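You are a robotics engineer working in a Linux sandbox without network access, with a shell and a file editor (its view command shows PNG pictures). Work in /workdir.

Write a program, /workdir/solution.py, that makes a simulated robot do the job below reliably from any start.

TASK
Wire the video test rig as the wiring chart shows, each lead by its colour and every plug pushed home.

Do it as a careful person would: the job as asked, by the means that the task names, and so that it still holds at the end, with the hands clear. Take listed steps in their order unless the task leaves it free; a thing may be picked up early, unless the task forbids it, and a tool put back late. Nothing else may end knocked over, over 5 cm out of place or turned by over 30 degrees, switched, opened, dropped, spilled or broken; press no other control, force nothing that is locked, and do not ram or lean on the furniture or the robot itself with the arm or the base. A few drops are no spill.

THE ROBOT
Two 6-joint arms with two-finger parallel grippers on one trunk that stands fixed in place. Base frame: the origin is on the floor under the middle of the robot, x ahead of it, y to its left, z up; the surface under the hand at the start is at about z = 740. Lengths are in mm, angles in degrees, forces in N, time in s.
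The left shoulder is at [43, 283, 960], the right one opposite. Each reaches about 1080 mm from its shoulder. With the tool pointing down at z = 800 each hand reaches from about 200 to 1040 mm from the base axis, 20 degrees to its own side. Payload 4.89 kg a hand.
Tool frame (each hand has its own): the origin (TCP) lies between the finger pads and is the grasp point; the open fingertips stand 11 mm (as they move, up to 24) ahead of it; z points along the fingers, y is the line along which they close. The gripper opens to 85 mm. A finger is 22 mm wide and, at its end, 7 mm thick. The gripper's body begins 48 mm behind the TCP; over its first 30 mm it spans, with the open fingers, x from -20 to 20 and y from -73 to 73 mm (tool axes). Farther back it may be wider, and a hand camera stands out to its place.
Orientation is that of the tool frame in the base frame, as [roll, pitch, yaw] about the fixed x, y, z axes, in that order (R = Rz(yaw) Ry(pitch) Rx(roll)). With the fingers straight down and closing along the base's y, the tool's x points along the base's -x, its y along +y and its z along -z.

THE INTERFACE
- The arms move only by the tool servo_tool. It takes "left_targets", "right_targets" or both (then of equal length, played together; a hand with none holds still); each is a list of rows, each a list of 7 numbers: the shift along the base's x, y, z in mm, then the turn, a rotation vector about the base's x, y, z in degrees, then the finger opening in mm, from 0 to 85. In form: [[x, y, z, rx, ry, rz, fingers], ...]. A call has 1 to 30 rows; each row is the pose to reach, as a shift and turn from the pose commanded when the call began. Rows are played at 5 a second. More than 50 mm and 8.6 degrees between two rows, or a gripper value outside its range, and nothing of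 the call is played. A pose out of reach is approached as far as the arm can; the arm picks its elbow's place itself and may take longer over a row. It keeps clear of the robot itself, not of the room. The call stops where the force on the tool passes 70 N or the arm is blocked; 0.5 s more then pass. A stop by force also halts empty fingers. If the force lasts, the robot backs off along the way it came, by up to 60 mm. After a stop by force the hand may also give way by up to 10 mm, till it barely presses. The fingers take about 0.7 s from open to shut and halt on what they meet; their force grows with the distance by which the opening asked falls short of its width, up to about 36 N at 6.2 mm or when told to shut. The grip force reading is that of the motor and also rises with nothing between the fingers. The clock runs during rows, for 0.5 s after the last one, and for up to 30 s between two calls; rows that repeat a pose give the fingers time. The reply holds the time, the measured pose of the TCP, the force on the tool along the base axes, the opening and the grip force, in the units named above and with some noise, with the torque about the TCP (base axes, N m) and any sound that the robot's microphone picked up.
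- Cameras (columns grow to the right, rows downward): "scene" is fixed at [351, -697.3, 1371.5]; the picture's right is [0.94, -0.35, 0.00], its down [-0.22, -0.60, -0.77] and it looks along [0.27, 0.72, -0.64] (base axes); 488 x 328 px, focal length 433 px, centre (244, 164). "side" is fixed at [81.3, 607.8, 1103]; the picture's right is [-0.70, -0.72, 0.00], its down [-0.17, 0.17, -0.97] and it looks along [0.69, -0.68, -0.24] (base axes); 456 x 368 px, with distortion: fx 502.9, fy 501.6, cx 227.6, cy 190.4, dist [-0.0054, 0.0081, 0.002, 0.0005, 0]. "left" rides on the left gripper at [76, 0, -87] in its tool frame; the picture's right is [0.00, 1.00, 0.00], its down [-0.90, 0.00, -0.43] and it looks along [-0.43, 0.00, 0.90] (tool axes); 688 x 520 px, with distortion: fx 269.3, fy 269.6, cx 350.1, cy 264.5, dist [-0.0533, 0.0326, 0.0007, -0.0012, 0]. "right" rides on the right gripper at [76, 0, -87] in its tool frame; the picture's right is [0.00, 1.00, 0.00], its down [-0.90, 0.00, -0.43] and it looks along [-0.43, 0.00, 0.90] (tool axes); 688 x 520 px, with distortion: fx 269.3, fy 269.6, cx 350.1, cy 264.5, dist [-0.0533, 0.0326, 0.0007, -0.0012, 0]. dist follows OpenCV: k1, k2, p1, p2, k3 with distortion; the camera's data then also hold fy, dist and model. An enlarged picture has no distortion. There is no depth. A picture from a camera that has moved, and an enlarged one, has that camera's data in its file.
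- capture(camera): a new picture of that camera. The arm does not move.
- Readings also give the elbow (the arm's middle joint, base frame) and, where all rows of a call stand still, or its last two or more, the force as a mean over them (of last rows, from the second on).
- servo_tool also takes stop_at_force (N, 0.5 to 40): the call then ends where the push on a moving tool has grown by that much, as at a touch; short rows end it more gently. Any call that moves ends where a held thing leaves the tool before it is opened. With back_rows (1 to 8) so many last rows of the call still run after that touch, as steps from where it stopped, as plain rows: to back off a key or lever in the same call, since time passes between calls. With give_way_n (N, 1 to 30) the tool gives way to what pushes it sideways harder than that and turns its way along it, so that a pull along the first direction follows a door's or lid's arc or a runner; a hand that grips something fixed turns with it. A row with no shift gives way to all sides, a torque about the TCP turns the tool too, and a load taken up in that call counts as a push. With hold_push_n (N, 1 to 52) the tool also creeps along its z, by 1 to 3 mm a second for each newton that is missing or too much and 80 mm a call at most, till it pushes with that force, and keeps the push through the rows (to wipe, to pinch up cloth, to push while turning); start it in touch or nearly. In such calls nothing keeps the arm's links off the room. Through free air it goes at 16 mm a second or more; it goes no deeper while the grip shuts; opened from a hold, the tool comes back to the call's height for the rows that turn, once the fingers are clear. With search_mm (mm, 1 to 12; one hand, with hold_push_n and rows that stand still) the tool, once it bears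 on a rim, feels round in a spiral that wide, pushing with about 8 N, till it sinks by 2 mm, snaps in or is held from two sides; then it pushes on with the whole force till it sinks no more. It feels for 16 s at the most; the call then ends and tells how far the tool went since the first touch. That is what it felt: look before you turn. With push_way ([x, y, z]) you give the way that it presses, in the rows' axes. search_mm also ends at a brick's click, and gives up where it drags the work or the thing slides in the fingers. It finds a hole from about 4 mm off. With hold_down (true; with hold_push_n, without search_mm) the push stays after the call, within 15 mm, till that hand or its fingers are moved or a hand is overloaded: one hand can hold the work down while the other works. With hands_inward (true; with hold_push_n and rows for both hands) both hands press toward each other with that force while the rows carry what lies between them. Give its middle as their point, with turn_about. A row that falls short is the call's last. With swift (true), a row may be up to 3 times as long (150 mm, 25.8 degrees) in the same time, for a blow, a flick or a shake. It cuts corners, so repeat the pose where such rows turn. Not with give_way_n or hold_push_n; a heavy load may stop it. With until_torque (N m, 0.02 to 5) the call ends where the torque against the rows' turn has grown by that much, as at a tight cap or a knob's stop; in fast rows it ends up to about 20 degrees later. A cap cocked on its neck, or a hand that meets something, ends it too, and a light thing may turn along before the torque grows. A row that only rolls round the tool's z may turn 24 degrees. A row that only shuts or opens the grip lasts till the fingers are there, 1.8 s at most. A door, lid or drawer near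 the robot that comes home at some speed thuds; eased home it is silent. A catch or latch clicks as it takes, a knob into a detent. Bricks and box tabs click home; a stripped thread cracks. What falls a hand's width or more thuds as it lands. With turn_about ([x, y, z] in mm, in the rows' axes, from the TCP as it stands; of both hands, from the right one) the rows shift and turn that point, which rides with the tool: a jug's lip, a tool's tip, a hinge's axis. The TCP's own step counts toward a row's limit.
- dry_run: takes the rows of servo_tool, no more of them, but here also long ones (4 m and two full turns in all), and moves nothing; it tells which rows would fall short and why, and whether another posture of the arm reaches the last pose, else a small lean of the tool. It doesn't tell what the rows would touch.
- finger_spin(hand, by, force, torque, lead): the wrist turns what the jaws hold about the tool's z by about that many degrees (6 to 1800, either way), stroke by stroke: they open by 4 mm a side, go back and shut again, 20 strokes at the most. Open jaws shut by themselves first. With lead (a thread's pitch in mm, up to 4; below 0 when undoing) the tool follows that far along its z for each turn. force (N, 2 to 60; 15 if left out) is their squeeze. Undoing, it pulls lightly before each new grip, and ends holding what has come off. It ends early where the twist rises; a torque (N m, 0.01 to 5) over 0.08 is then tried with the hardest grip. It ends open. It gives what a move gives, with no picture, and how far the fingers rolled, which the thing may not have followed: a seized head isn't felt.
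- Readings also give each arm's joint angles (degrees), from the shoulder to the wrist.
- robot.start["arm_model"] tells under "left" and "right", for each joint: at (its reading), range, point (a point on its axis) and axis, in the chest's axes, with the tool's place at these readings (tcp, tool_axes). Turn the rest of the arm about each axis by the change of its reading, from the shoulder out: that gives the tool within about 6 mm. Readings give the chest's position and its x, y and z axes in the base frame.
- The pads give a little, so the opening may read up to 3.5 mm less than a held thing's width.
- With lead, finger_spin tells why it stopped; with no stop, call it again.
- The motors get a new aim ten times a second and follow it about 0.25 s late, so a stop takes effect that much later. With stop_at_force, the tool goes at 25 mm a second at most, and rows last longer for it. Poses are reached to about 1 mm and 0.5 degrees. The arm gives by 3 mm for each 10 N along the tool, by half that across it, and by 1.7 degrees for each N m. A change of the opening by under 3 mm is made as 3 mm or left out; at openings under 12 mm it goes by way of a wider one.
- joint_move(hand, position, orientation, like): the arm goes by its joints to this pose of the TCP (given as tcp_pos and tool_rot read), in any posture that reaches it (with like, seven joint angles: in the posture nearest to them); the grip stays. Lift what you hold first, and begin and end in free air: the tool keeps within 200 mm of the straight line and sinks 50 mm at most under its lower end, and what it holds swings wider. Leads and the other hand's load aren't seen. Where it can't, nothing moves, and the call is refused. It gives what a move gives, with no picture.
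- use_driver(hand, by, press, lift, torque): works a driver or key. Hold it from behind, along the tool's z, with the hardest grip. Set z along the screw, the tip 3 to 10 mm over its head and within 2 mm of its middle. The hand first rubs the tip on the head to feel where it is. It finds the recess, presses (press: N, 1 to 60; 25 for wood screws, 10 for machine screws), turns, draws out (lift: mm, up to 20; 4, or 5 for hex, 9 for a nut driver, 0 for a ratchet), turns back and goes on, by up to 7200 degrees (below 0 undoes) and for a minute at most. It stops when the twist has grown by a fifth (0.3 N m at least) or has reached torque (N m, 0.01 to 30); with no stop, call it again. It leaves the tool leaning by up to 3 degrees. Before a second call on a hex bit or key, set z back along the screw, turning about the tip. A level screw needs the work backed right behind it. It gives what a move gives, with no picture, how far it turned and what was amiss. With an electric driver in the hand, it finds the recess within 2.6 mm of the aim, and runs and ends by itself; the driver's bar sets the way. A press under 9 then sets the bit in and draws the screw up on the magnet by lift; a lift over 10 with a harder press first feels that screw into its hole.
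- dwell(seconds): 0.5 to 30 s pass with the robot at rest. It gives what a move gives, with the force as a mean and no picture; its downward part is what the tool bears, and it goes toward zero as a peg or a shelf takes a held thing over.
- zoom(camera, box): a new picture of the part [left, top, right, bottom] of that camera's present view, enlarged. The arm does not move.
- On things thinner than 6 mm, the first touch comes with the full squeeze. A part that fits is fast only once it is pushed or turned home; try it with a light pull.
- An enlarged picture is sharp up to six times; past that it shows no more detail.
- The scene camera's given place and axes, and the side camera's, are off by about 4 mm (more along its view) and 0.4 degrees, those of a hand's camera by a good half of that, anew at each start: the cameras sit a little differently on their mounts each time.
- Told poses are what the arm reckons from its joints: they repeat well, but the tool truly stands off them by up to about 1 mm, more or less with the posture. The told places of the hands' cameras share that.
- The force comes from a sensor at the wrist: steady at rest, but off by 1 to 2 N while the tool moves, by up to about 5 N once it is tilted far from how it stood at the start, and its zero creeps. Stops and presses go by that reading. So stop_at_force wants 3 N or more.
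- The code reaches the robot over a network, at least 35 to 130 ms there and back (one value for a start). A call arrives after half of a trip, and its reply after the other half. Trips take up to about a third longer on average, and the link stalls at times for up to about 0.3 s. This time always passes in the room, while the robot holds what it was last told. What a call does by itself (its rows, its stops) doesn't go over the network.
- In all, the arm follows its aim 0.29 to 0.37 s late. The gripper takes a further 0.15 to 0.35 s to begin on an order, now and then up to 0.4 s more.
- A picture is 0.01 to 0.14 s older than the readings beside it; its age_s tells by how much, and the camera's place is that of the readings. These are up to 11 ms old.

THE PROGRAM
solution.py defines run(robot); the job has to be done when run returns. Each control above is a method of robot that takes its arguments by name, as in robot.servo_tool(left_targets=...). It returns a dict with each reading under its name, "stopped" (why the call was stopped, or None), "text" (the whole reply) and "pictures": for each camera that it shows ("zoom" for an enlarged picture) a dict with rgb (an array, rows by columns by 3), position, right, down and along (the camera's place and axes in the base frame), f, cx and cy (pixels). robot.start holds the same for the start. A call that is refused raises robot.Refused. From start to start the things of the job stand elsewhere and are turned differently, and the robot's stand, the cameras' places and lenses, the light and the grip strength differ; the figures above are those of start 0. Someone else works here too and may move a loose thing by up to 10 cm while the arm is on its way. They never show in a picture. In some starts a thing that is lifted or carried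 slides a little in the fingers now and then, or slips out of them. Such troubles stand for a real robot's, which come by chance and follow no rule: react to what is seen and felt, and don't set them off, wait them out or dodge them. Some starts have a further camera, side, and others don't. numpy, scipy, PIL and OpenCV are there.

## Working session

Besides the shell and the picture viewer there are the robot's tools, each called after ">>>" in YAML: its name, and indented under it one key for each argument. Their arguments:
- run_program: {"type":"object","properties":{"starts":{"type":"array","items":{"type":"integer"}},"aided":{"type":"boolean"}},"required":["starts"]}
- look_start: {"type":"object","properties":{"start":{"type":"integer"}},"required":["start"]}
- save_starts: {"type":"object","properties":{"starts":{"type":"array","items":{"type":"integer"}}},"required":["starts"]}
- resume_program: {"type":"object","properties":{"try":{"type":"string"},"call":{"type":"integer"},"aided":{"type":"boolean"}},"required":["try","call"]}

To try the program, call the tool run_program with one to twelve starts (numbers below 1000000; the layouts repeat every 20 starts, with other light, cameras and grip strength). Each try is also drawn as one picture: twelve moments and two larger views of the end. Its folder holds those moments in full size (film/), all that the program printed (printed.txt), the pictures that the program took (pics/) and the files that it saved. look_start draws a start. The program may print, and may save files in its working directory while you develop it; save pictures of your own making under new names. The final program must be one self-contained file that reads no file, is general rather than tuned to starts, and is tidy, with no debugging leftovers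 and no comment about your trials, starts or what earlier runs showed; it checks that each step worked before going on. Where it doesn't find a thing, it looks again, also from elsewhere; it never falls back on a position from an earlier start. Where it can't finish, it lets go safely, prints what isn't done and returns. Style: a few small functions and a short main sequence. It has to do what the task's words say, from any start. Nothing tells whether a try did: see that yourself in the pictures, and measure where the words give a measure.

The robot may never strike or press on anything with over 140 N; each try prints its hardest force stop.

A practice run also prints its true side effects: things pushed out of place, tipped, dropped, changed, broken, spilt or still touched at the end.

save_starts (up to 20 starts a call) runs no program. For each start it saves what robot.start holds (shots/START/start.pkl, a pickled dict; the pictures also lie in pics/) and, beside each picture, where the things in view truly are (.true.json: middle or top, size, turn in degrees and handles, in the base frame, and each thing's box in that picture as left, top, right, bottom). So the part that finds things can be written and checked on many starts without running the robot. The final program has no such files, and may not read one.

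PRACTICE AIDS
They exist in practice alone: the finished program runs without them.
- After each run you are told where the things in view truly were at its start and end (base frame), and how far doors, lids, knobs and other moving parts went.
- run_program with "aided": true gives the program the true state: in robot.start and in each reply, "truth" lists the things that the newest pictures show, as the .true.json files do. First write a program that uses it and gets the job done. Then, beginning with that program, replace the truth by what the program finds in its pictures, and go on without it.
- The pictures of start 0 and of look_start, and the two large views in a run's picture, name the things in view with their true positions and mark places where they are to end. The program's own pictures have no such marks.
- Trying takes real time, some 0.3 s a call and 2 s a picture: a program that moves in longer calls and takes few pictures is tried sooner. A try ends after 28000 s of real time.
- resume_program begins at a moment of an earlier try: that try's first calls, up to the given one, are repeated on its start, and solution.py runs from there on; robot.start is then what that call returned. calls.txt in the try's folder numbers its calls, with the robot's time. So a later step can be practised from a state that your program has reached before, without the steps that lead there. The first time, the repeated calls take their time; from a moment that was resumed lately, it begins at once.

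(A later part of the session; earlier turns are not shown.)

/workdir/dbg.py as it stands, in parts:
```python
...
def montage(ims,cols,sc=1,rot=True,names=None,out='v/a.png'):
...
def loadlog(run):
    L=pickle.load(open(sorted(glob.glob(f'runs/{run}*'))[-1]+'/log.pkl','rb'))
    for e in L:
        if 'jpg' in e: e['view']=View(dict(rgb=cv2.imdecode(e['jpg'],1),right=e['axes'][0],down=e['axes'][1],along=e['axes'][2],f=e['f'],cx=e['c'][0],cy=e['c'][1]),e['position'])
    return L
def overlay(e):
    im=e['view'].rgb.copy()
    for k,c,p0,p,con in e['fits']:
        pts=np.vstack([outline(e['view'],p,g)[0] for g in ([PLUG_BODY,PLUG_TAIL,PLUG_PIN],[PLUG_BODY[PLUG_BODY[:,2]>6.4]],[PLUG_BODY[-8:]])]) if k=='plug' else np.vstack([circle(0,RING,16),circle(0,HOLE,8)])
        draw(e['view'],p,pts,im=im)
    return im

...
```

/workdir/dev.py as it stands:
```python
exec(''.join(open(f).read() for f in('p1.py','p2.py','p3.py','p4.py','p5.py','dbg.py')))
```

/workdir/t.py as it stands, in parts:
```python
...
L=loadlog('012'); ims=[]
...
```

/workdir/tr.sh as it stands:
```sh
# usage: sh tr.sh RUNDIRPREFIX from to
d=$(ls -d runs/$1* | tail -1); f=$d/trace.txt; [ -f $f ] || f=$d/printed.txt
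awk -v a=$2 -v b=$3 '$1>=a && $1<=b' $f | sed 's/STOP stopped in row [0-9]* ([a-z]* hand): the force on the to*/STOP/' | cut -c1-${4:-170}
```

>>> run_program:
  starts: [40,41,43,44,47,50,51,52]
  aided: true

```text
start 40: the program ran to its end; ended at 1606 s after 865 calls; force stops 0; side effects: none; picture: runs/017_start40/film.png
truly, at the start (base frame, mm): video lead middle [742.0, 48.0, 753.0]; jack plug middle [742.0, 280.0, 756.0], turned -59.0 degrees; jack plug middle [742.0, -184.0, 756.0], turned -20.0 degrees; audio lead middle [711.0, -98.0, 753.0]; jack plug middle [711.0, 134.0, 756.0], turned -62.0 degrees; jack plug middle [711.0, -330.0, 756.0], turned -53.0 degrees; video lead middle [680.0, 36.0, 753.0]; jack plug middle [680.0, 268.0, 756.0], turned -62.0 degrees; jack plug middle [680.0, -196.0, 756.0], turned -53.0 degrees; video lead middle [649.0, -84.0, 753.0]; jack plug middle [649.0, 148.0, 756.0], turned -63.0 degrees; jack plug middle [649.0, -316.0, 756.0], turned -32.0 degrees; audio lead middle [618.0, 54.0, 753.0]; jack plug middle [618.0, 286.0, 756.0], turned -40.0 degrees; jack plug middle [618.0, -178.0, 756.0], turned -24.0 degrees; video lead middle [587.0, -96.0, 753.0]
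truly, at the end (base frame, mm): video lead middle [653.0, -46.0, 768.0]; jack plug middle [770.0, 42.0, 792.0], turned 32.0 degrees; jack plug middle [769.0, -122.0, 792.0], turned -100.0 degrees; audio lead middle [649.0, 191.0, 771.0]; jack plug middle [770.0, 241.0, 792.0], turned 64.0 degrees; jack plug middle [770.0, 138.0, 792.0], turned -151.0 degrees; video lead middle [562.0, -306.0, 734.0]; jack plug middle [467.0, -302.0, 566.0], turned -39.0 degrees; jack plug middle [770.0, -310.0, 792.0], turned 115.0 degrees; video lead middle [626.0, -12.0, 767.0]; jack plug middle [770.0, 106.0, 792.0], turned 47.0 degrees; jack plug middle [675.0, -180.0, 757.0], turned -103.0 degrees; audio lead middle [649.0, 229.0, 772.0]; jack plug middle [770.0, 285.0, 792.0], turned 107.0 degrees; jack plug middle [770.0, 170.0, 792.0], turned 28.0 degrees; video lead middle [622.0, -5.0, 764.0]
snapped 11 max gap inf
Not done: one yellow plug is not home in its socket.
Not done: one green plug is not home in its socket.
Not done: one red plug is not home in its socket.
Not done: one purple plug is not home in its socket.

start 41: the program ran to its end; ended at 1889 s after 916 calls; force stops 0; side effects: none; picture: runs/017_start41/film.png
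truly, at the start (base frame, mm): video lead middle [735.0, -6.0, 753.0]; jack plug middle [736.0, 226.0, 756.0], turned -68.0 degrees; jack plug middle [735.0, -238.0, 756.0], turned -14.0 degrees; audio lead middle [704.0, -152.0, 753.0]; jack plug middle [704.0, 80.0, 756.0], turned -70.0 degrees; jack plug middle [703.0, -384.0, 756.0], turned -48.0 degrees; video lead middle [673.0, -18.0, 753.0]; jack plug middle [674.0, 214.0, 756.0], turned -70.0 degrees; jack plug middle [673.0, -250.0, 756.0], turned -48.0 degrees; video lead middle [642.0, -138.0, 753.0]; jack plug middle [643.0, 94.0, 756.0], turned -67.0 degrees; jack plug middle [641.0, -370.0, 756.0], turned -25.0 degrees; audio lead middle [611.0, 0.0, 753.0]; jack plug middle [612.0, 232.0, 756.0], turned -39.0 degrees; jack plug middle [611.0, -232.0, 756.0], turned -19.0 degrees; video lead middle [580.0, -150.0, 753.0]
truly, at the end (base frame, mm): video lead middle [612.0, -116.0, 769.0]; jack plug middle [763.0, -12.0, 792.0], turned 53.0 degrees; jack plug middle [461.0, -194.0, 706.0], turned -155.0 degrees; audio lead middle [673.0, 71.0, 783.0]; jack plug middle [764.0, 185.0, 792.0], turned 78.0 degrees; jack plug middle [764.0, 83.0, 792.0], turned 95.0 degrees; video lead middle [655.0, -270.0, 767.0]; jack plug middle [763.0, -252.0, 792.0], turned -89.0 degrees; jack plug middle [762.0, -364.0, 792.0], turned 158.0 degrees; video lead middle [656.0, -78.0, 775.0]; jack plug middle [763.0, 52.0, 792.0], turned 63.0 degrees; jack plug middle [763.0, -208.0, 792.0], turned 122.0 degrees; audio lead middle [611.0, 0.0, 753.0]; jack plug middle [617.0, 232.0, 756.0], turned 163.0 degrees; jack plug middle [610.0, -232.0, 757.0], turned 1.0 degrees; video lead middle [650.0, -49.0, 772.0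]
snapped 11 max gap inf
Not done: one white plug is not home in its socket.
Not done: one white plug is not home in its socket.
Not done: one blue plug is not home in its socket.

start 43: the program ran to its end; ended at 1200 s after 627 calls; force stops 0; side effects: none; picture: runs/017_start43/film.png
truly, at the start (base frame, mm): video lead middle [692.0, 198.0, 753.0]; jack plug middle [692.0, 430.0, 756.0], turned -59.0 degrees; jack plug middle [692.0, -34.0, 756.0], turned -20.0 degrees; audio lead middle [661.0, 52.0, 753.0]; jack plug middle [661.0, 284.0, 756.0], turned -62.0 degrees; jack plug middle [661.0, -180.0, 756.0], turned -53.0 degrees; video lead middle [630.0, 186.0, 753.0]; jack plug middle [630.0, 418.0, 756.0], turned -62.0 degrees; jack plug middle [630.0, -46.0, 756.0], turned -53.0 degrees; video lead middle [599.0, 66.0, 753.0]; jack plug middle [599.0, 298.0, 756.0], turned -63.0 degrees; jack plug middle [599.0, -166.0, 756.0], turned -32.0 degrees; audio lead middle [568.0, 204.0, 753.0]; jack plug middle [568.0, 436.0, 756.0], turned -40.0 degrees; jack plug middle [568.0, -28.0, 756.0], turned -24.0 degrees; video lead middle [537.0, 54.0, 753.0]
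truly, at the end (base frame, mm): video lead middle [602.0, 111.0, 770.0]; jack plug middle [720.0, 192.0, 792.0], turned 73.0 degrees; jack plug middle [720.0, 28.0, 792.0], turned -129.0 degrees; audio lead middle [600.0, 342.0, 770.0]; jack plug middle [721.0, 391.0, 792.0], turned -9.0 degrees; jack plug middle [721.0, 288.0, 792.0], turned -93.0 degrees; video lead middle [513.0, -59.0, 733.0]; jack plug middle [720.0, -48.0, 792.0], turned -86.0 degrees; jack plug middle [412.0, -65.0, 567.0], turned 176.0 degrees; video lead middle [613.0, 125.0, 780.0]; jack plug middle [721.0, 256.0, 792.0], turned 50.0 degrees; jack plug middle [720.0, -4.0, 792.0], turned -152.0 degrees; audio lead middle [599.0, 380.0, 771.0]; jack plug middle [721.0, 435.0, 792.0], turned 8.0 degrees; jack plug middle [721.0, 320.0, 792.0], turned -88.0 degrees; video lead middle [599.0, 129.0, 771.0]
snapped 13 max gap inf
Not done: one purple plug is not home in its socket.

start 44: the program ran to its end; ended at 734 s after 396 calls; force stops 0; side effects: none; picture: runs/017_start44/film.png
truly, at the start (base frame, mm): video lead middle [787.0, 141.0, 753.0]; jack plug middle [785.0, 373.0, 756.0], turned -67.0 degrees; jack plug middle [788.0, -91.0, 756.0], turned -14.0 degrees; audio lead middle [756.0, -5.0, 753.0]; jack plug middle [755.0, 227.0, 756.0], turned -69.0 degrees; jack plug middle [758.0, -237.0, 756.0], turned -47.0 degrees; video lead middle [725.0, 129.0, 753.0]; jack plug middle [723.0, 361.0, 756.0], turned -69.0 degrees; jack plug middle [726.0, -103.0, 756.0], turned -47.0 degrees; video lead middle [694.0, 8.0, 753.0]; jack plug middle [693.0, 240.0, 756.0], turned -66.0 degrees; jack plug middle [696.0, -224.0, 756.0], turned -25.0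 degrees; audio lead middle [663.0, 146.0, 753.0]; jack plug middle [661.0, 378.0, 756.0], turned -39.0 degrees; jack plug middle [664.0, -86.0, 756.0], turned -18.0 degrees; video lead middle [632.0, -4.0, 753.0]
truly, at the end (base frame, mm): video lead middle [697.0, 53.0, 770.0]; jack plug middle [815.0, 136.0, 792.0], turned 78.0 degrees; jack plug middle [816.0, -29.0, 792.0], turned 97.0 degrees; audio lead middle [693.0, 284.0, 771.0]; jack plug middle [814.0, 334.0, 792.0], turned 81.0 degrees; jack plug middle [814.0, 231.0, 792.0], turned -88.0 degrees; video lead middle [696.0, -160.0, 770.0]; jack plug middle [816.0, -105.0, 792.0], turned 77.0 degrees; jack plug middle [817.0, -217.0, 792.0], turned 163.0 degrees; video lead middle [708.0, 68.0, 780.0]; jack plug middle [815.0, 199.0, 792.0], turned 63.0 degrees; jack plug middle [816.0, -61.0, 792.0], turned -151.0 degrees; audio lead middle [693.0, 324.0, 772.0]; jack plug middle [814.0, 378.0, 792.0], turned -88.0 degrees; jack plug middle [814.0, 263.0, 792.0], turned -88.0 degrees; video lead middle [694.0, 71.0, 771.0]
snapped 14 max gap 2.0

start 47: the program ran to its end; ended at 1136 s after 618 calls; force stops 0; side effects: none; picture: runs/017_start47/film.png
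truly, at the start (base frame, mm): video lead middle [728.0, 193.0, 753.0]; jack plug middle [730.0, 425.0, 756.0], turned -68.0 degrees; jack plug middle [725.0, -39.0, 756.0], turned -15.0 degrees; audio lead middle [695.0, 48.0, 753.0]; jack plug middle [697.0, 279.0, 756.0], turned -70.0 degrees; jack plug middle [692.0, -185.0, 756.0], turned -48.0 degrees; video lead middle [665.0, 182.0, 753.0]; jack plug middle [668.0, 414.0, 756.0], turned -70.0 degrees; jack plug middle [663.0, -50.0, 756.0], turned -48.0 degrees; video lead middle [633.0, 62.0, 753.0]; jack plug middle [636.0, 294.0, 756.0], turned -67.0 degrees; jack plug middle [631.0, -170.0, 756.0], turned -26.0 degrees; audio lead middle [604.0, 200.0, 753.0]; jack plug middle [606.0, 432.0, 756.0], turned -40.0 degrees; jack plug middle [601.0, -32.0, 756.0], turned -19.0 degrees; video lead middle [571.0, 51.0, 753.0]
truly, at the end (base frame, mm): video lead middle [640.0, 111.0, 765.0]; jack plug middle [756.0, 187.0, 792.0], turned 79.0 degrees; jack plug middle [754.0, 23.0, 792.0], turned -91.0 degrees; audio lead middle [637.0, 336.0, 770.0]; jack plug middle [758.0, 386.0, 792.0], turned 74.0 degrees; jack plug middle [757.0, 283.0, 792.0], turned -92.0 degrees; video lead middle [632.0, -106.0, 770.0]; jack plug middle [753.0, -53.0, 792.0], turned 66.0 degrees; jack plug middle [752.0, -165.0, 792.0], turned -179.0 degrees; video lead middle [648.0, 123.0, 776.0]; jack plug middle [757.0, 251.0, 792.0], turned 39.0 degrees; jack plug middle [754.0, -9.0, 792.0], turned 152.0 degrees; audio lead middle [637.0, 378.0, 771.0]; jack plug middle [759.0, 430.0, 792.0], turned -115.0 degrees; jack plug middle [757.0, 315.0, 792.0], turned -89.0 degrees; video lead middle [575.0, 144.0, 761.0]
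snapped 13 max gap inf
Not done: one yellow plug is not home in its socket.

start 50: the program ran to its end; ended at 1426 s after 765 calls; force stops 0; side effects: none; picture: runs/017_start50/film.png
truly, at the start (base frame, mm): video lead middle [703.0, 68.0, 753.0]; jack plug middle [542.0, 235.0, 756.0], turned -24.0 degrees; jack plug middle [863.0, -100.0, 756.0], turned 30.0 degrees; audio lead middle [781.0, -59.0, 753.0]; jack plug middle [620.0, 108.0, 756.0], turned -26.0 degrees; jack plug middle [942.0, -226.0, 756.0], turned -4.0 degrees; video lead middle [666.0, 16.0, 753.0]; jack plug middle [505.0, 183.0, 756.0], turned -26.0 degrees; jack plug middle [827.0, -151.0, 756.0], turned -4.0 degrees; video lead middle [727.0, -92.0, 753.0]; jack plug middle [566.0, 75.0, 756.0], turned -23.0 degrees; jack plug middle [888.0, -259.0, 756.0], turned 19.0 degrees; audio lead middle [609.0, -14.0, 753.0]; jack plug middle [448.0, 153.0, 756.0], turned 5.0 degrees; jack plug middle [770.0, -181.0, 756.0], turned 25.0 degrees; video lead middle [690.0, -144.0, 753.0]
truly, at the end (base frame, mm): video lead middle [693.0, -61.0, 770.0]; jack plug middle [711.0, 80.0, 792.0], turned 96.0 degrees; jack plug middle [841.0, -36.0, 792.0], turned 161.0 degrees; audio lead middle [555.0, 73.0, 762.0]; jack plug middle [589.0, 227.0, 792.0], turned 121.0 degrees; jack plug middle [658.0, 105.0, 756.0], turned -11.0 degrees; video lead middle [845.0, -214.0, 770.0]; jack plug middle [894.0, -90.0, 792.0], turned -45.0 degrees; jack plug middle [971.0, -171.0, 792.0], turned -46.0 degrees; video lead middle [694.0, -35.0, 790.0]; jack plug middle [671.0, 129.0, 792.0], turned -30.0 degrees; jack plug middle [863.0, -59.0, 792.0], turned -65.0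 degrees; audio lead middle [504.0, 134.0, 770.0]; jack plug middle [558.0, 258.0, 792.0], turned 90.0 degrees; jack plug middle [627.0, 175.0, 791.0], turned -89.0 degrees; video lead middle [677.0, -52.0, 771.0]
snapped 12 max gap inf
Not done: one white plug is not home in its socket.
Not done: one orange plug is not home in its socket.
Not done: one red plug is not home in its socket.
Not done: one green plug is not home in its socket.
Not done: one yellow plug is not home in its socket.

start 51: the program ran to its end; ended at 1779 s after 912 calls; force stops 0; side effects: none; picture: runs/017_start51/film.png
truly, at the start (base frame, mm): video lead middle [696.0, 97.0, 753.0]; jack plug middle [693.0, 329.0, 756.0], turned -67.0 degrees; jack plug middle [697.0, -135.0, 756.0], turned -13.0 degrees; audio lead middle [666.0, -50.0, 753.0]; jack plug middle [664.0, 182.0, 756.0], turned -69.0 degrees; jack plug middle [668.0, -282.0, 756.0], turned -47.0 degrees; video lead middle [633.0, 84.0, 753.0]; jack plug middle [631.0, 316.0, 756.0], turned -69.0 degrees; jack plug middle [636.0, -148.0, 756.0], turned -47.0 degrees; video lead middle [604.0, -36.0, 753.0]; jack plug middle [602.0, 196.0, 756.0], turned -66.0 degrees; jack plug middle [606.0, -268.0, 756.0], turned -25.0 degrees; audio lead middle [572.0, 102.0, 753.0]; jack plug middle [569.0, 334.0, 756.0], turned -39.0 degrees; jack plug middle [573.0, -130.0, 756.0], turned -18.0 degrees; video lead middle [542.0, -49.0, 753.0]
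truly, at the end (base frame, mm): video lead middle [594.0, 34.0, 771.0]; jack plug middle [724.0, 91.0, 792.0], turned 76.0 degrees; jack plug middle [703.0, -57.0, 792.0], turned 83.0 degrees; audio lead middle [618.0, 195.0, 773.0]; jack plug middle [722.0, 290.0, 792.0], turned 66.0 degrees; jack plug middle [723.0, 187.0, 792.0], turned 93.0 degrees; video lead middle [600.0, -155.0, 767.0]; jack plug middle [683.0, -130.0, 792.0], turned 69.0 degrees; jack plug middle [725.0, -258.0, 792.0], turned -100.0 degrees; video lead middle [569.0, 23.0, 772.0]; jack plug middle [723.0, 155.0, 792.0], turned 90.0 degrees; jack plug middle [431.0, -124.0, 742.0], turned -99.0 degrees; audio lead middle [541.0, 72.0, 758.0]; jack plug middle [558.0, 302.0, 756.0], turned 12.0 degrees; jack plug middle [556.0, -155.0, 757.0], turned -160.0 degrees; video lead middle [601.0, 49.0, 773.0]
snapped 11 max gap inf
Not done: one white plug is not home in its socket.
Not done: one white plug is not home in its socket.
Not done: one yellow plug is not home in its socket.
Not done: one green plug is not home in its socket.
Not done: one blue plug is not home in its socket.
Not done: one red plug is not home in its socket.
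Not done: one purple plug is not home in its socket.

start 52: the program ran to its end; ended at 1268 s after 700 calls; force stops 0; side effects: rig purple lead a on the floor; rig purple lead b on the floor; rig yellow lead a on the floor; rig yellow lead b on the floor; picture: runs/017_start52/film.png
truly, at the start (base frame, mm): video lead middle [674.0, 40.0, 753.0]; jack plug middle [673.0, 272.0, 756.0], turned -68.0 degrees; jack plug middle [674.0, -192.0, 756.0], turned -14.0 degrees; audio lead middle [643.0, -106.0, 753.0]; jack plug middle [642.0, 126.0, 756.0], turned -69.0 degrees; jack plug middle [643.0, -338.0, 756.0], turned -47.0 degrees; video lead middle [611.0, 28.0, 753.0]; jack plug middle [611.0, 260.0, 756.0], turned -69.0 degrees; jack plug middle [612.0, -204.0, 756.0], turned -47.0 degrees; video lead middle [581.0, -92.0, 753.0]; jack plug middle [580.0, 140.0, 756.0], turned -67.0 degrees; jack plug middle [581.0, -324.0, 756.0], turned -25.0 degrees; audio lead middle [550.0, 46.0, 753.0]; jack plug middle [549.0, 278.0, 756.0], turned -39.0 degrees; jack plug middle [550.0, -186.0, 756.0], turned -18.0 degrees; video lead middle [519.0, -104.0, 753.0]
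truly, at the end (base frame, mm): video lead middle [583.0, -46.0, 771.0]; jack plug middle [702.0, 34.0, 792.0], turned 76.0 degrees; jack plug middle [702.0, -130.0, 792.0], turned 109.0 degrees; audio lead middle [581.0, 183.0, 770.0]; jack plug middle [701.0, 233.0, 792.0], turned -84.0 degrees; jack plug middle [702.0, 130.0, 792.0], turned -173.0 degrees; video lead middle [395.0, -2.0, 3.0]; jack plug middle [441.0, -205.0, 7.0], turned 83.0 degrees; jack plug middle [230.0, 136.0, 6.0], turned 27.0 degrees; video lead middle [595.0, -33.0, 778.0]; jack plug middle [702.0, 98.0, 792.0], turned 61.0 degrees; jack plug middle [702.0, -162.0, 792.0], turned 155.0 degrees; audio lead middle [580.0, 221.0, 772.0]; jack plug middle [701.0, 277.0, 792.0], turned 110.0 degrees; jack plug middle [701.0, 162.0, 792.0], turned -20.0 degrees; video lead middle [431.0, -160.0, 5.0]
snapped 10 max gap inf
Not done: one yellow plug is not home in its socket.
Not done: one yellow plug is not home in its socket.
Not done: one purple plug is not home in its socket.
Not done: one purple plug is not home in its socket.
```

```bash
cd /workdir; cat > stats4.py <<'E'
import sys,glob,re
for d in sorted(glob.glob(f'runs/{sys.argv[1]}*')):
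    out=[]; cur=None; blocks=[]
    for l in open(d+'/trace.txt'):
        t=l.split()[0] if l.split() else ''
        m=re.search(r'^ *(\d+) wire (\w+)',l)
        if m: cur=['%s %s:'%(m[1],m[2])]; blocks.append(cur); continue
        if cur is None: continue
        m=re.search(r'^ *(\d+) take',l)
        if m: cur.append('T'+m[1])
        m=re.search(r'FAULT drop (\w)\w+ (\w+) (\d)',l)
        if m: cur.append('F(%s,%s%s)'%m.groups())
        if 'held thing left' in l: cur.append('SLIP')
        m=re.search(r'plug \w+ c(\S+) a\[ *(\S+) .* at \[ *(\S+) +(\S+) +(\S+) *\]',l)
        if m and sum(c[0]=='T' for c in cur)>1: cur.append('@%.0f,%.0f,%.0f/%.0f'%(float(m[3]),float(m[4]),float(m[5]),float(m[2])))
        m=re.search(r'-> (\w+)',l)
        if m: cur.append('!'+m[1])
        if re.search(r'carry .*STOP$',l.strip()): cur.append('pull')
        if 'snap' in l: cur.append('*')
        m=re.search(r'again \w+ \[(.*)\]',l)
        if m and max(abs(float(x)) for x in m[1].split())>4: cur.append('moved(%s)'%','.join('%.0f'%float(x) for x in m[1].split()[:2]))
        if 'NOT FOUND' in l: cur.append('nf')
    print(d[5:])
    for b in blocks:
        if len(b)>4: print('   ',' '.join(b)[:int(sys.argv[2]) if len(sys.argv)>2 else 400])
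E
python stats4.py 017 330
```

```text
017_start40
    133 yellow: T133 F(r,carry0) !carry T200 @-192,165,6/86 @-195,-320,7/-89 F(r,carry2) !carry T283 @-183,150,9/18 @-222,-73,2/-5 !pick T329 @-184,150,6/17 @-252,-75,5/171 SLIP !carry T411 @-181,148,6/13 @-252,-76,4/170 !insert F(l,insert0) !insert T554 @-33,21,8/-41 !pick T602 @-102,21,10/-46 * T670 @-87,-95,6/-72 !pick
    693 green: T693 * F(r,insert0) !insert T779 @-17,-87,5/10 !pick T809 @-17,-87,6/10 !pick T838 @-15,-88,6/10 !pick T867 @-14,-89,6/10 !pick T897 @-11,-89,5/9 !pick T934 @1,86,41/0 !pick T964 @1,87,39/0 !pick
    1176 purple: T1176 * F(l,insert0) !insert T1268 @-20,-176,6/-35 !pick T1303 @-18,-174,7/-32 !pick T1336 @-19,-172,6/-30 !pick T1369 @-20,-169,5/-29 !pick T1403 @-20,-167,7/-28 !pick T1435 @-21,-164,7/-26 !pick T1469 @-23,-160,6/-23 !pick
017_start41
    34 blue: T34 F(r,carry2) !carry T126 @-65,304,7/90 !pick T178 @-65,305,7/90 !pick T229 @-65,305,7/90 * T303 @1,55,41/0 !pick T336 @1,55,41/0 !pick T366 @1,55,41/0 !pick T394 @1,55,41/1 !pick
    597 red: T597 F(r,carry0) !carry T666 @-132,175,6/94 @-125,-309,6/-84 F(r,carry0) !carry T740 @-132,176,7/102 @-127,-303,6/-83 * *
    837 orange: T837 F(r,carry0) !carry T909 @-88,165,7/79 !pick T950 @-88,165,8/79 !pick T991 @-88,166,8/78 @-69,-314,7/-84 F(r,carry0) !carry T1069 @-87,168,8/78 @-76,-285,6/-89 F(l,carry0) !carry T1150 @-91,182,7/84 @-78,-288,6/-94 F(r,carry0) !carry T1232 @-87,186,8/77 @-59,-272,6/-82 * *
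    1431 white: T1431 !pick T1486 @-160,312,7/88 @-165,-178,5/-90 !pick T1544 @-160,312,7/88 @-166,-178,7/-90 !pick T1602 @-159,312,7/88 @-166,-178,6/-90 !pick T1660 @-158,312,8/87 @-166,-178,6/-89 !pick T1718 @-157,312,6/87 @-165,-178,7/-89 !pick T1777 @-157,311,7/86 @-165,-178,6/-89 !pick T1834 @-156,312,8/86 @-165,-178,7/-89 !pic
017_start43
    131 yellow: T131 F(r,carry0) !carry T197 @-191,165,7/86 @-195,-320,8/-88 * *
    290 green: T290 F(r,carry0) !carry T356 @-224,303,6/89 @-228,-183,7/-92 * *
    447 red: T447 SLIP !carry T507 @-131,176,7/91 @-134,-312,7/-91 * *
    600 orange: T600 F(l,carry0) !carry T668 @-125,150,6/89 @-69,-331,8/-84 * *
    769 purple: T769 F(r,carry1) !carry T848 @-99,300,7/78 * T920 @1,-185,42/-0 !pick T949 @1,-184,42/0 !pick T980 @1,-185,42/-0 !pick T1010 @1,-184,42/0 !pick T1040 @1,-184,42/0 !pick T1071 @1,-185,42/-0 !pick
017_start44
    217 green: T217 F(l,carry0) !carry T283 @-225,296,6/90 @-226,-193,7/-92 * *
017_start47
    129 yellow: T129 F(r,carry0) !carry T193 @-194,162,7/88 @-190,-323,7/-87 F(l,carry0) !carry T264 @-193,163,7/87 @-189,-325,7/-84 * F(l,line_up0) !insert T351 @-31,20,10/-17 !pick T388 @-102,20,8/-18 F(l,insert0) !insert T440 @-36,28,8/-24 !pick T475 @-89,24,7/-46 F(l,carry0) !carry T518 @-83,29,8/-46 F(l,carry0) !carry
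    560 green: T560 F(l,carry0) !carry T624 @-225,290,7/90 @-224,-196,7/-93 * *
    975 white: T975 SLIP !carry T1036 @-162,294,6/90 @-162,-183,7/-74 * *
017_start50
    219 green: T219 F(l,carry0) !carry T285 @-222,296,8/89 @-230,-189,7/-92 * *
    376 red: T376 F(r,carry0) !carry T441 @-129,176,8/93 @-134,-308,7/-84 F(r,carry0) !carry T513 @-128,178,6/96 @-134,-307,7/-89 * *
    609 orange: T609 * F(r,insert0) !insert T701 @-35,139,6/30 pull F(l,carry0) !carry moved(-19,6) T746 !pick T760 !pick T774 !pick T789 !pick T804 !pick T819 !pick
    831 purple: T831 F(r,line_up0) !insert * T921 @-28,-308,13/-12 *
    972 white: T972 * F(r,line_up1) !insert moved(-15,6) T1073 @-36,184,6/20 !insert nf T1169 @-6,191,41/-2 !pick nf T1213 @-6,191,43/-3 !pick nf T1259 @-6,191,41/-2 !pick nf T1305 @-6,191,42/-2 !pick nf T1350 @-6,191,42/-2 !pick nf T1395 @-6,191,42/-2 !pick
017_start51
    208 green: T208 F(r,carry0) !carry T271 @-227,303,8/91 @-230,-185,8/-91 * *
    360 red: T360 F(r,carry2) !carry T434 @-126,178,6/80 F(l,carry0) !carry T492 !pick T522 !pick T554 !pick T583 @-108,199,5/40 * T652 @1,117,42/0 !pick T678 @1,118,40/0 !pick
    698 orange: T698 F(l,carry0) !carry T769 @-123,146,5/88 !pick T806 @-123,147,6/87 !pick T844 @-123,147,5/87 !pick T883 @-123,147,6/87 !pick T922 @-123,147,6/87 !pick T960 @-123,147,5/87 @-73,-333,8/-87 * *
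    1057 purple: T1057 F(l,carry0) !carry T1122 @-116,288,7/89 @-104,-201,7/-81 * *
    1214 white: T1214 SLIP !pick T1262 @-165,313,6/89 @-163,-180,7/-89 !pick T1326 @-167,312,5/88 @-163,-182,9/-88 pull !carry T1403 @-168,302,6/88 @-166,-187,17/-90 pull !carry T1480 @-168,298,5/85 @-168,-194,6/-90 pull !carry T1558 @-172,290,5/88 @-167,-200,9/-79 pull !carry T1631 @-173,286,7/88 @-169,-201,9/-71 pull !carry T1708 
017_start52
    132 yellow: T132 F(l,carry1) !carry T200 T224 T246 T269 T292 T316 T340
    353 green: T353 F(l,carry3) !carry T428 @-26,106,7/14 @-221,-192,6/-77 F(l,carry0) !carry T502 @-13,111,8/3 @-218,-193,11/-72 * *
    607 red: T607 F(r,carry0) !carry T671 @-135,175,6/90 @-125,-309,6/-84 * *
    763 orange: T763 F(l,carry0) !carry T831 @-114,149,5/85 @-68,-331,6/-84 * *
    927 purple: T927 T944 T968 T992 T1017 T1042 T1066 T1092
    1105 white: T1105 F(l,carry0) !carry T1170 @-170,307,6/84 @-164,-180,5/-86 * *
```

```bash
cd /workdir; for f in runs/01[4567]*/; do t=$f/trace.txt; [ -f $t ] || t=$f/printed.txt; grep -h -B1 "held thing left" $t | cut -c1-210 | sed "s|^|$(basename $f | cut -c1-3,10-) |"; done
```

```text
01429   207 draw_out
01429   209    draw_out l [-196.6  141.7  111.6] F[ 0.2  0.6 -0.3] g12.7 r [-194.2 -305.9  110.9] F[ 0.7  0.1 -0.4] g0.0 STOP stopped in row 6 (right hand): the held thing left stopped in row 6 (right hand): the held
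01533   110 draw_out
01533   111    draw_out l [-68.6 283.6 112.6] F[ 0.1  0.9 -0.3] g0.0 r [ -73.2 -161.7  113.7] F[ 0.1  0.2 -0.4] g13.1 STOP! stopped in row 6 (left hand): the held thing left the tool; the commanded pose is now the me
01536   417 draw_out
01536   419    draw_out l [-133.1  152.9  111.4] F[ 0.8 -0.1  0.2] g12.8 r [-132.6 -296.3  110.3] F[ 0.4  0.4 -0.6] g0.0 STOP! stopped in row 6 (right hand): the held thing left the tool; the commanded pose is now th
01640   383 carry True
01640   387    carry l [-130.9  152.6   94. ] F[ 0.6  0.4 -0.5] g12.7 r [-133.4 -296.2   93.3] F[ 0.   1.3 -0.8] g0.0 STOP! stopped in row 4 (right hand): the held thing left the tool; the commanded 
01643   437 carry True
01643   445    carry l [-158.1  138.7  117.9] F[ 0.1  0.3 -0.4] g12.9 r [-140.9 -307.7  115.9] F[-0.6 -1.1  1.1] g0.0 STOP! stopped in row 3 (right hand): the held thing left the tool; the commanded  heard: thud
01647   769 carry True
01647   771    carry l [-164.8  289.4   67.6] F[-0.2 -0.1 -0.2] g12.8 r [-161.9 -157.2   67. ] F[ 0.1 -0.1  0.6] g0.0 STOP! stopped in row 2 (right hand): the held thing left the tool; the commanded 
01740   380 carry True
01740   382    carry l [-205.5  143.6   58.2] F[ 0.9 -0.1  1. ] g0.0 r [-235.2  -78.2   59.3] F[ 0.3  0.6 -0.5] g12.7 STOP! stopped in row 2 (left hand): the held thing left the tool; the commanded p
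01743   479 carry True
01743   481    carry l [-132.   152.    67.4] F[ 0.7 -0.3 -0.8] g12.9 r [-132.8 -294.    66.8] F[-0.7 -1.2  0.1] g0.0 STOP! stopped in row 2 (right hand): the held thing left the tool; the commanded 
01747  1008 carry True
01747  1010    carry l [-163.8  288.9   73.7] F[ 0.7  0.5 -0.7] g0.0 r [-161.7 -157.6   73. ] F[ 0.4  0.3 -0.3] g12.8 STOP! stopped in row 3 (left hand): the held thing left the tool; the commanded p
01751  1244    set_down r [-163.9 -120.9   30.9] F[0.5 2.6 1.8] g21.9 STOP
01751  1247    let_go r [-165.   -95.1   86. ] F[ 0.1  1.9 -0.3] g18.9 STOP! stopped in row 3 (right hand): the held thing left the tool; the commanded 
```

```bash
cd /workdir; sh tr.sh 017_start41 126 180 170;  sh tr.sh 017_start41 1431 1545 170; sh tr.sh 017_start51 769 806 170; sh tr.sh 017_start51 1214 1405 170
```

```text
  126    again blue [0.  0.3 0. ]
  126 take
  145 pick blue left
  147    #68,70 plug blue c0.56 a[90.1  0.  -0.6] at [-64.8 304.5   7. ]
  147    plan [-17.    0.9] [-2.  0.] clear 3.1 cords 11.8 | [-22.1   1.4] [-3. 14.] clear 4.4 cords 6.3 |
  157    set_down l [-65.  287.6  24.6] F[-0.4 -0.3  1. ] g22.0 STOP
  160    set_down l [-66.  282.7  26.6] F[0.3 0.5 0.7] g22.0 STOP
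  162 pick blue right
  162   -> pick None
  169    again blue [-0.8  0.5  0. ]
  178    again blue [0. 0. 0.]
  178 take
 1431 wire white
 1431 take
 1438 pick white left
 1440    #690,692 plug white c0.57 a[88.8 -0.  -0.9] at [-160.4  311.8    6.9]
 1440    plan [-21.9  -0. ] [ 0. 14.] clear 71.4 cords 99.0 | [-21.9  -0. ] [ 0. 14.] clear 71.4 cords 99.0 |
 1450    set_down l [-161.2  290.3   26. ] F[ 0.4 -0.9  1.6] g22.0 STOP
 1452 pick white right
 1455    #697,699 plug white c0.56 a[-89.8  -0.    0.4] at [-164.8 -178.2    7.1]
 1455    plan [-56.3   0. ] [ 0. 25.] clear 62.1 cords -1.9 | [-21.9   0. ] [ 0. 14.] clear 68.7 cords -11.0 |
 1466    set_down r [-163.8 -119.2   31.8] F[0.5 1.9 2.3] g22.0 STOP
 1470   -> pick None
 1477    again white [1.5 0.2 0. ]
 1486    again white [ 1.2 -0.3  0. ]
 1486 take
 1500 pick white left
 1501    #717,719 plug white c0.57 a[88.5 -0.  -1.1] at [-160.3  312.     6.8]
 1501    plan [-21.9   0. ] [ 0. 14.] clear 71.7 cords 99.0 | [-21.9   0. ] [ 0. 14.] clear 71.7 cords 99.0 |
 1511    set_down l [-160.2  290.5   25.9] F[-0.1 -0.7  1. ] g22.0 STOP
 1513 pick white right
 1515    #724,726 plug white c0.56 a[-89.5   0.   -1. ] at [-165.  -178.3    5.3]
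 1515    plan [-56.3   0. ] [ 0. 25.] clear 63.2 cords -1.9 | [-21.9   0. ] [ 0. 14.] clear 69.6 cords -11.0 |
 1524    set_down r [-164.9 -119.6   31.5] F[0.2 2.  2.2] g22.0 STOP
 1528   -> pick None
 1535    again white [ 0. -0.  0.]
 1544    again white [ 0.7 -0.   0. ]
 1544 take
  769    again orange [ 1.1 -0.5  0. ]
  769 take
  781 pick orange left
  783    #416,418 plug orange c0.49 a[87.7 -0.  -1.5] at [-123.   146.1    5.2]
  783    plan [-16.9   0. ] [ 0. 14.] clear 35.0 cords -3.7 | [-21.9   0. ] [ 0. 14.] clear 35.7 cords -5.2 |
  791    set_down l [-123.   126.8   36.1] F[ 0.6  1.  -0.1] g21.9 STOP
  794   -> pick None
  798    again orange [-0.  0.  0.]
  806    again orange [0. 0. 0.]
  806 take
 1214 wire white
 1214 take
 1221 pick white left
 1222    #632,634 plug white c0.57 a[89.  -0.  -1.1] at [-163.7  312.8    5.8]
 1222    plan [-21.9   0. ] [ 0. 14.] clear 74.6 cords 99.0 | [-21.9   0. ] [ 0. 14.] clear 74.6 cords 99.0 |
 1232    set_down l [-164.5  290.7   26.2] F[1.3 1.  0.9] g21.9 STOP
 1234 pick white right
 1235    #639,641 plug white c0.57 a[-88.4  -0.    2.2] at [-162.8 -179.3    8.8]
 1235    plan [-56.3   0. ] [ 0. 25.] clear 64.1 cords -1.9 | [-21.9  -0. ] [ 0. 14.] clear 69.9 cords -10.5 |
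 1244    set_down r [-163.9 -120.9   30.9] F[0.5 2.6 1.8] g21.9 STOP
 1247    let_go r [-165.   -95.1   86. ] F[ 0.1  1.9 -0.3] g18.9 STOP! stopped in row 3 (right hand): the held thing left the tool; the commanded 
 1247   -> pick None
 1254    again white [ 0.7 -0.   0. ]
 1262    again white [1.2 0.  0. ]
 1262 take
 1275 pick white left
 1276    #659,661 plug white c0.57 a[88.6 -0.  -0.6] at [-165.4  312.7    6.1]
 1276    plan [-21.9   0. ] [ 0. 14.] clear 76.8 cords 99.0 | [-21.9   0. ] [ 0. 14.] clear 76.8 cords 99.0 |
 1286    set_down l [-166.2  290.4   26.1] F[0.9 0.8 0.8] g21.9 STOP
 1288 pick white right
 1289    #666,668 plug white c0.56 a[-88.9  -0.    0.1] at [-163.1 -179.6    7.2]
 1289    plan [-56.3   0. ] [ 0. 25.] clear 62.8 cords -1.9 | [-21.9   0. ] [ 0. 14.] clear 69.1 cords -9.1 |
 1299    set_down r [-164.1 -122.4   28.9] F[-0.5  2.   1.6] g21.9 STOP
 1302    close_on r [-162.8 -155.4   30.9] F[-0.5  8.3  4.3] g21.9 
 1303    set_down r [-163.  -155.7   31.1] F[-0.7  4.9  2.8] g21.9 STOP
 1306    close_on r [-162.7 -155.1   32.4] F[0.8 8.3 4.8] g10.8 
 1310   -> pick None
 1317    again white [0. 0. 0.]
 1326    again white [-0.  0.  0.]
 1326 take
 1339 pick white left
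 1340    #689,691 plug white c0.57 a[87.9 -0.  -0.9] at [-166.7  311.7    5.2]
 1340    plan [-21.9   0. ] [ 0. 14.] clear 79.1 cords 99.0 | [-21.9   0. ] [ 0. 14.] clear 79.1 cords 99.0 |
 1350    set_down l [-167.2  290.3   26.1] F[1.  0.7 1.2] g21.9 STOP
 1351 pick white right
 1353    #696,698 plug white c0.44 a[-88.3  -0.1   5.5] at [-162.9 -181.7    8.8]
 1353    plan [-56.3   0. ] [ 0. 25.] clear 64.0 cords -1.9 | [-21.9   0. ] [ 0. 14.] clear 70.0 cords -11.0 |
 1363    set_down r [-165.  -125.1   26.9] F[-0.8  1.1 -0.1] g22.5 STOP
 1366    close_on r [-163.6 -156.7   28.4] F[-0.2 10.4  1.3] g22.8 
 1367    set_down r [-163.7 -156.9   29.3] F[-0.3  3.3 -0.3] g22.8 STOP
 1369 carry True
 1375    carry l [-181.1  287.6  114. ] F[ 0.9 -2.9 -0.1] g12.9 r [-173.9 -158.1  116.8] F[ 0.8  4.5 -1.6] g14.1 STOP
 1375 put_down
 1381    set_down l [-166.9  288.7   26.8] F[ 0.6 -3.   0.7] g12.9 STOP
 1388    set_down r [-163.8 -157.4   29.7] F[-0.2  1.6  1.5] g14.1 STOP
 1391   -> carry False
 1394    again white [ 0.  -0.5  0. ]
 1403    again white [ 0.7 -0.5  0. ]
 1403 take
```

```bash
cd /workdir; cat > t3.py <<'E'
exec(open('dev.py').read())
import sys
ims=[];names=[]
for a in sys.argv[1].split():
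    r,ii=a.split(':'); L=loadlog(r)
    for i in ii.split(','):
        if i[0]=='t': i=min((k for k,e in enumerate(L) if 'view' in e and e['who'] in('<listcomp>','look_both') and e['hand'][0]==i[1] and e['t']>=float(i[2:])))
        i=int(i); ims.append(overlay(L[i])); names.append('%s#%d'%(r[-2:],i))
montage(ims,int(sys.argv[2]),float(sys.argv[3]),names=names)
E
python t3.py "017_start41:tr135,697,tr1431 017_start51:416,639,tr1214" 3 0.62
```

```text
(no output)
```

View /workdir/v/a.png

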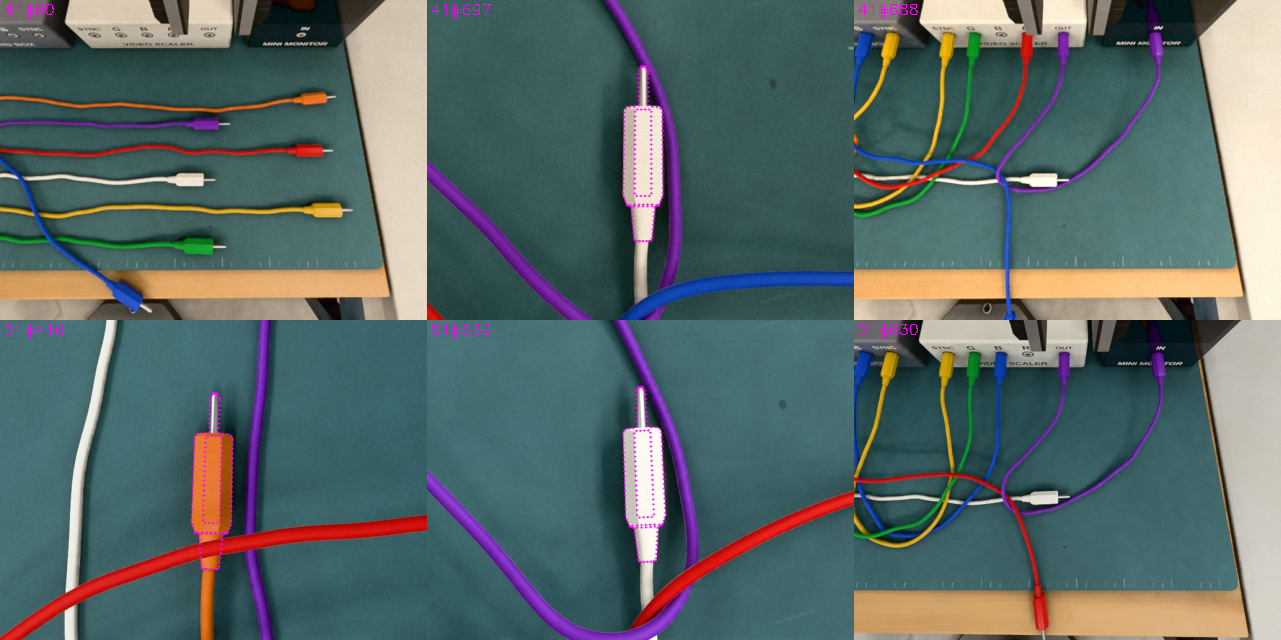

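```bash
cd /workdir; sh tr.sh 017_start40 779 840 170;  sh tr.sh 017_start40 1268 1336 170; sh tr.sh 017_start40 670 693 170; sh tr.sh 017_start50 701 760 170;  sh tr.sh 017_start51 492 585 170
```

```text
  779    again green [1.3 0.7 0. ]
  779 take
  792 pick green right
  794    #422,424 plug green c0.54 a[10.1  0.  -4. ] at [-16.6 -87.    5.4]
  794    plan [-56.3   0. ] [ 0. 25.] clear 14.9 cords -1.9 | [-48.5   4.7] [ 0. 14.] clear 5.4 cords -4.8 |
  804    set_down r [-77.4 -98.4  39.7] F[1.  0.  3.2] g22.0 STOP
  807   -> pick None
  809    again green [-0.7 -0.5  0. ]
  809 take
  823 pick green right
  824    #438,440 plug green c0.56 a[10.4  0.  -4. ] at [-16.7 -86.9   6. ]
  824    plan [-56.3   0. ] [ 0. 25.] clear 14.9 cords -1.9 | [-48.4   4.9] [ 0. 14.] clear 5.4 cords -5.6 |
  833    set_down r [-76.3 -98.3  37.5] F[1.3 0.2 3. ] g22.0 STOP
  836   -> pick None
  838    again green [0.8 1.  0. ]
  838 take
 1268    again purple [1.2 0.3 0. ]
 1268 take
 1282 pick purple right
 1284    #677,679 plug purple c0.56 a[-35.3   0.   -0.4] at [ -20.4 -176.1    6. ]
 1284    plan [-56.3   0. ] [ 0. 25.] clear 3.4 cords -1.9 | [-49.  -20.5] [ 3. 14.] clear 5.8 cords 7.4 |
 1294    set_down r [ -66.  -143.3   26.3] F[0.4 0.6 1.6] g21.6 STOP
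 1296    pick r [ -66.9 -143.2   26.6] F[4.1 1.7 0.8] g3.2 STOP
 1301   -> pick None
 1303    again purple [ 0.  -0.5  0. ]
 1303 take
 1316 pick purple right
 1318    #695,697 plug purple c0.57 a[-32.1   0.    0.2] at [ -18.5 -174.1    7. ]
 1318    plan [-56.3   0. ] [ 0. 25.] clear 5.1 cords -1.9 | [-50.1 -19. ] [ 3. 14.] clear 4.3 cords 0.9 |
 1328    set_down r [ -66.2 -144.4   26.5] F[0.3 1.  1.5] g22.0 STOP
 1330    pick r [ -67.7 -143.9   27.2] F[3.3 2.2 0.9] g2.8 STOP
 1334   -> pick None
 1336    again purple [-0.8 -0.5  0. ]
 1336 take
  670    again yellow [ 1.5 -2.   0. ]
  670 take
  684 pick yellow right
  686    #359,361 plug yellow c0.52 a[-71.7   0.   -0.5] at [-87.  -94.6   5.7]
  686    plan [-56.3   0. ] [ 0. 25.] clear 27.1 cords 3.2 | [-21.9   0. ] [ 0. 14.] clear 25.4 cords -3.7 |
  688    MOVE SHORT in <genexpr> {'right': array([ -2.4, -19.3,   8.3])}
  689    MOVE SHORT in <genexpr> {'right': array([-10.4,   6.5,  65.6])}
  690    set_down r [-121.5  -16.7  132.1] F[0.9 1.2 0. ] g22.4 
  693   -> pick None
  693 wire green
  693 take
  701    again orange [ 2.1 -0.5  0. ]
  701 take
  713 pick orange left
  715    #364,366 plug orange c0.51 a[29.7  0.  -1.5] at [-35.2 139.4   6. ]
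  715    plan [-56.3  -0. ] [ 0. 25.] clear 14.8 cords -1.9 | [-32.1   4.5] [ 0. 20.] clear 4.6 cords -11.0 |
  725    set_down l [-83.8 111.7  26.5] F[-0.1  0.5  3.3] g22.1 STOP
  729    set_down l [-65.1 127.3  26.2] F[-0.5 -0.2  2.5] g22.1 STOP
  731 carry False
  734    carry l [-65.8 127.2  67.1] F[-1.9 -0.8 -1.2] g13.3 STOP
  734    FAULT drop left carry 0
  737 put_down
  738    put_down l [-63.6 128.4 108.6] F[ 4.4  3.3 -7.5] g2.4 
  739    put_down l [-64.4 126.6 111.3] F[ 4.1  3.3 -8.6] g2.4 
  744   -> carry False
  746    again orange [-18.8   6.    0. ]
  746 take
  758 pick orange left
  758   -> pick None
  760    again orange [ 0. -0.  0.]
  760 take
  492    again red [-0.   0.5  0. ]
  492 take
  510 pick red left
  510   -> pick None
  513    again red [-0.8  0.5  0. ]
  522    again red [-0.  0.  0.]
  522 take
  541 pick red left
  541   -> pick None
  546    again red [ 0.8 -0.5  0. ]
  554    again red [-0.  0.  0.]
  554 take
  572 pick red left
  572   -> pick None
  575    again red [-0.   0.5  0. ]
  583    again red [-0.  0.  0.]
  583 take
```

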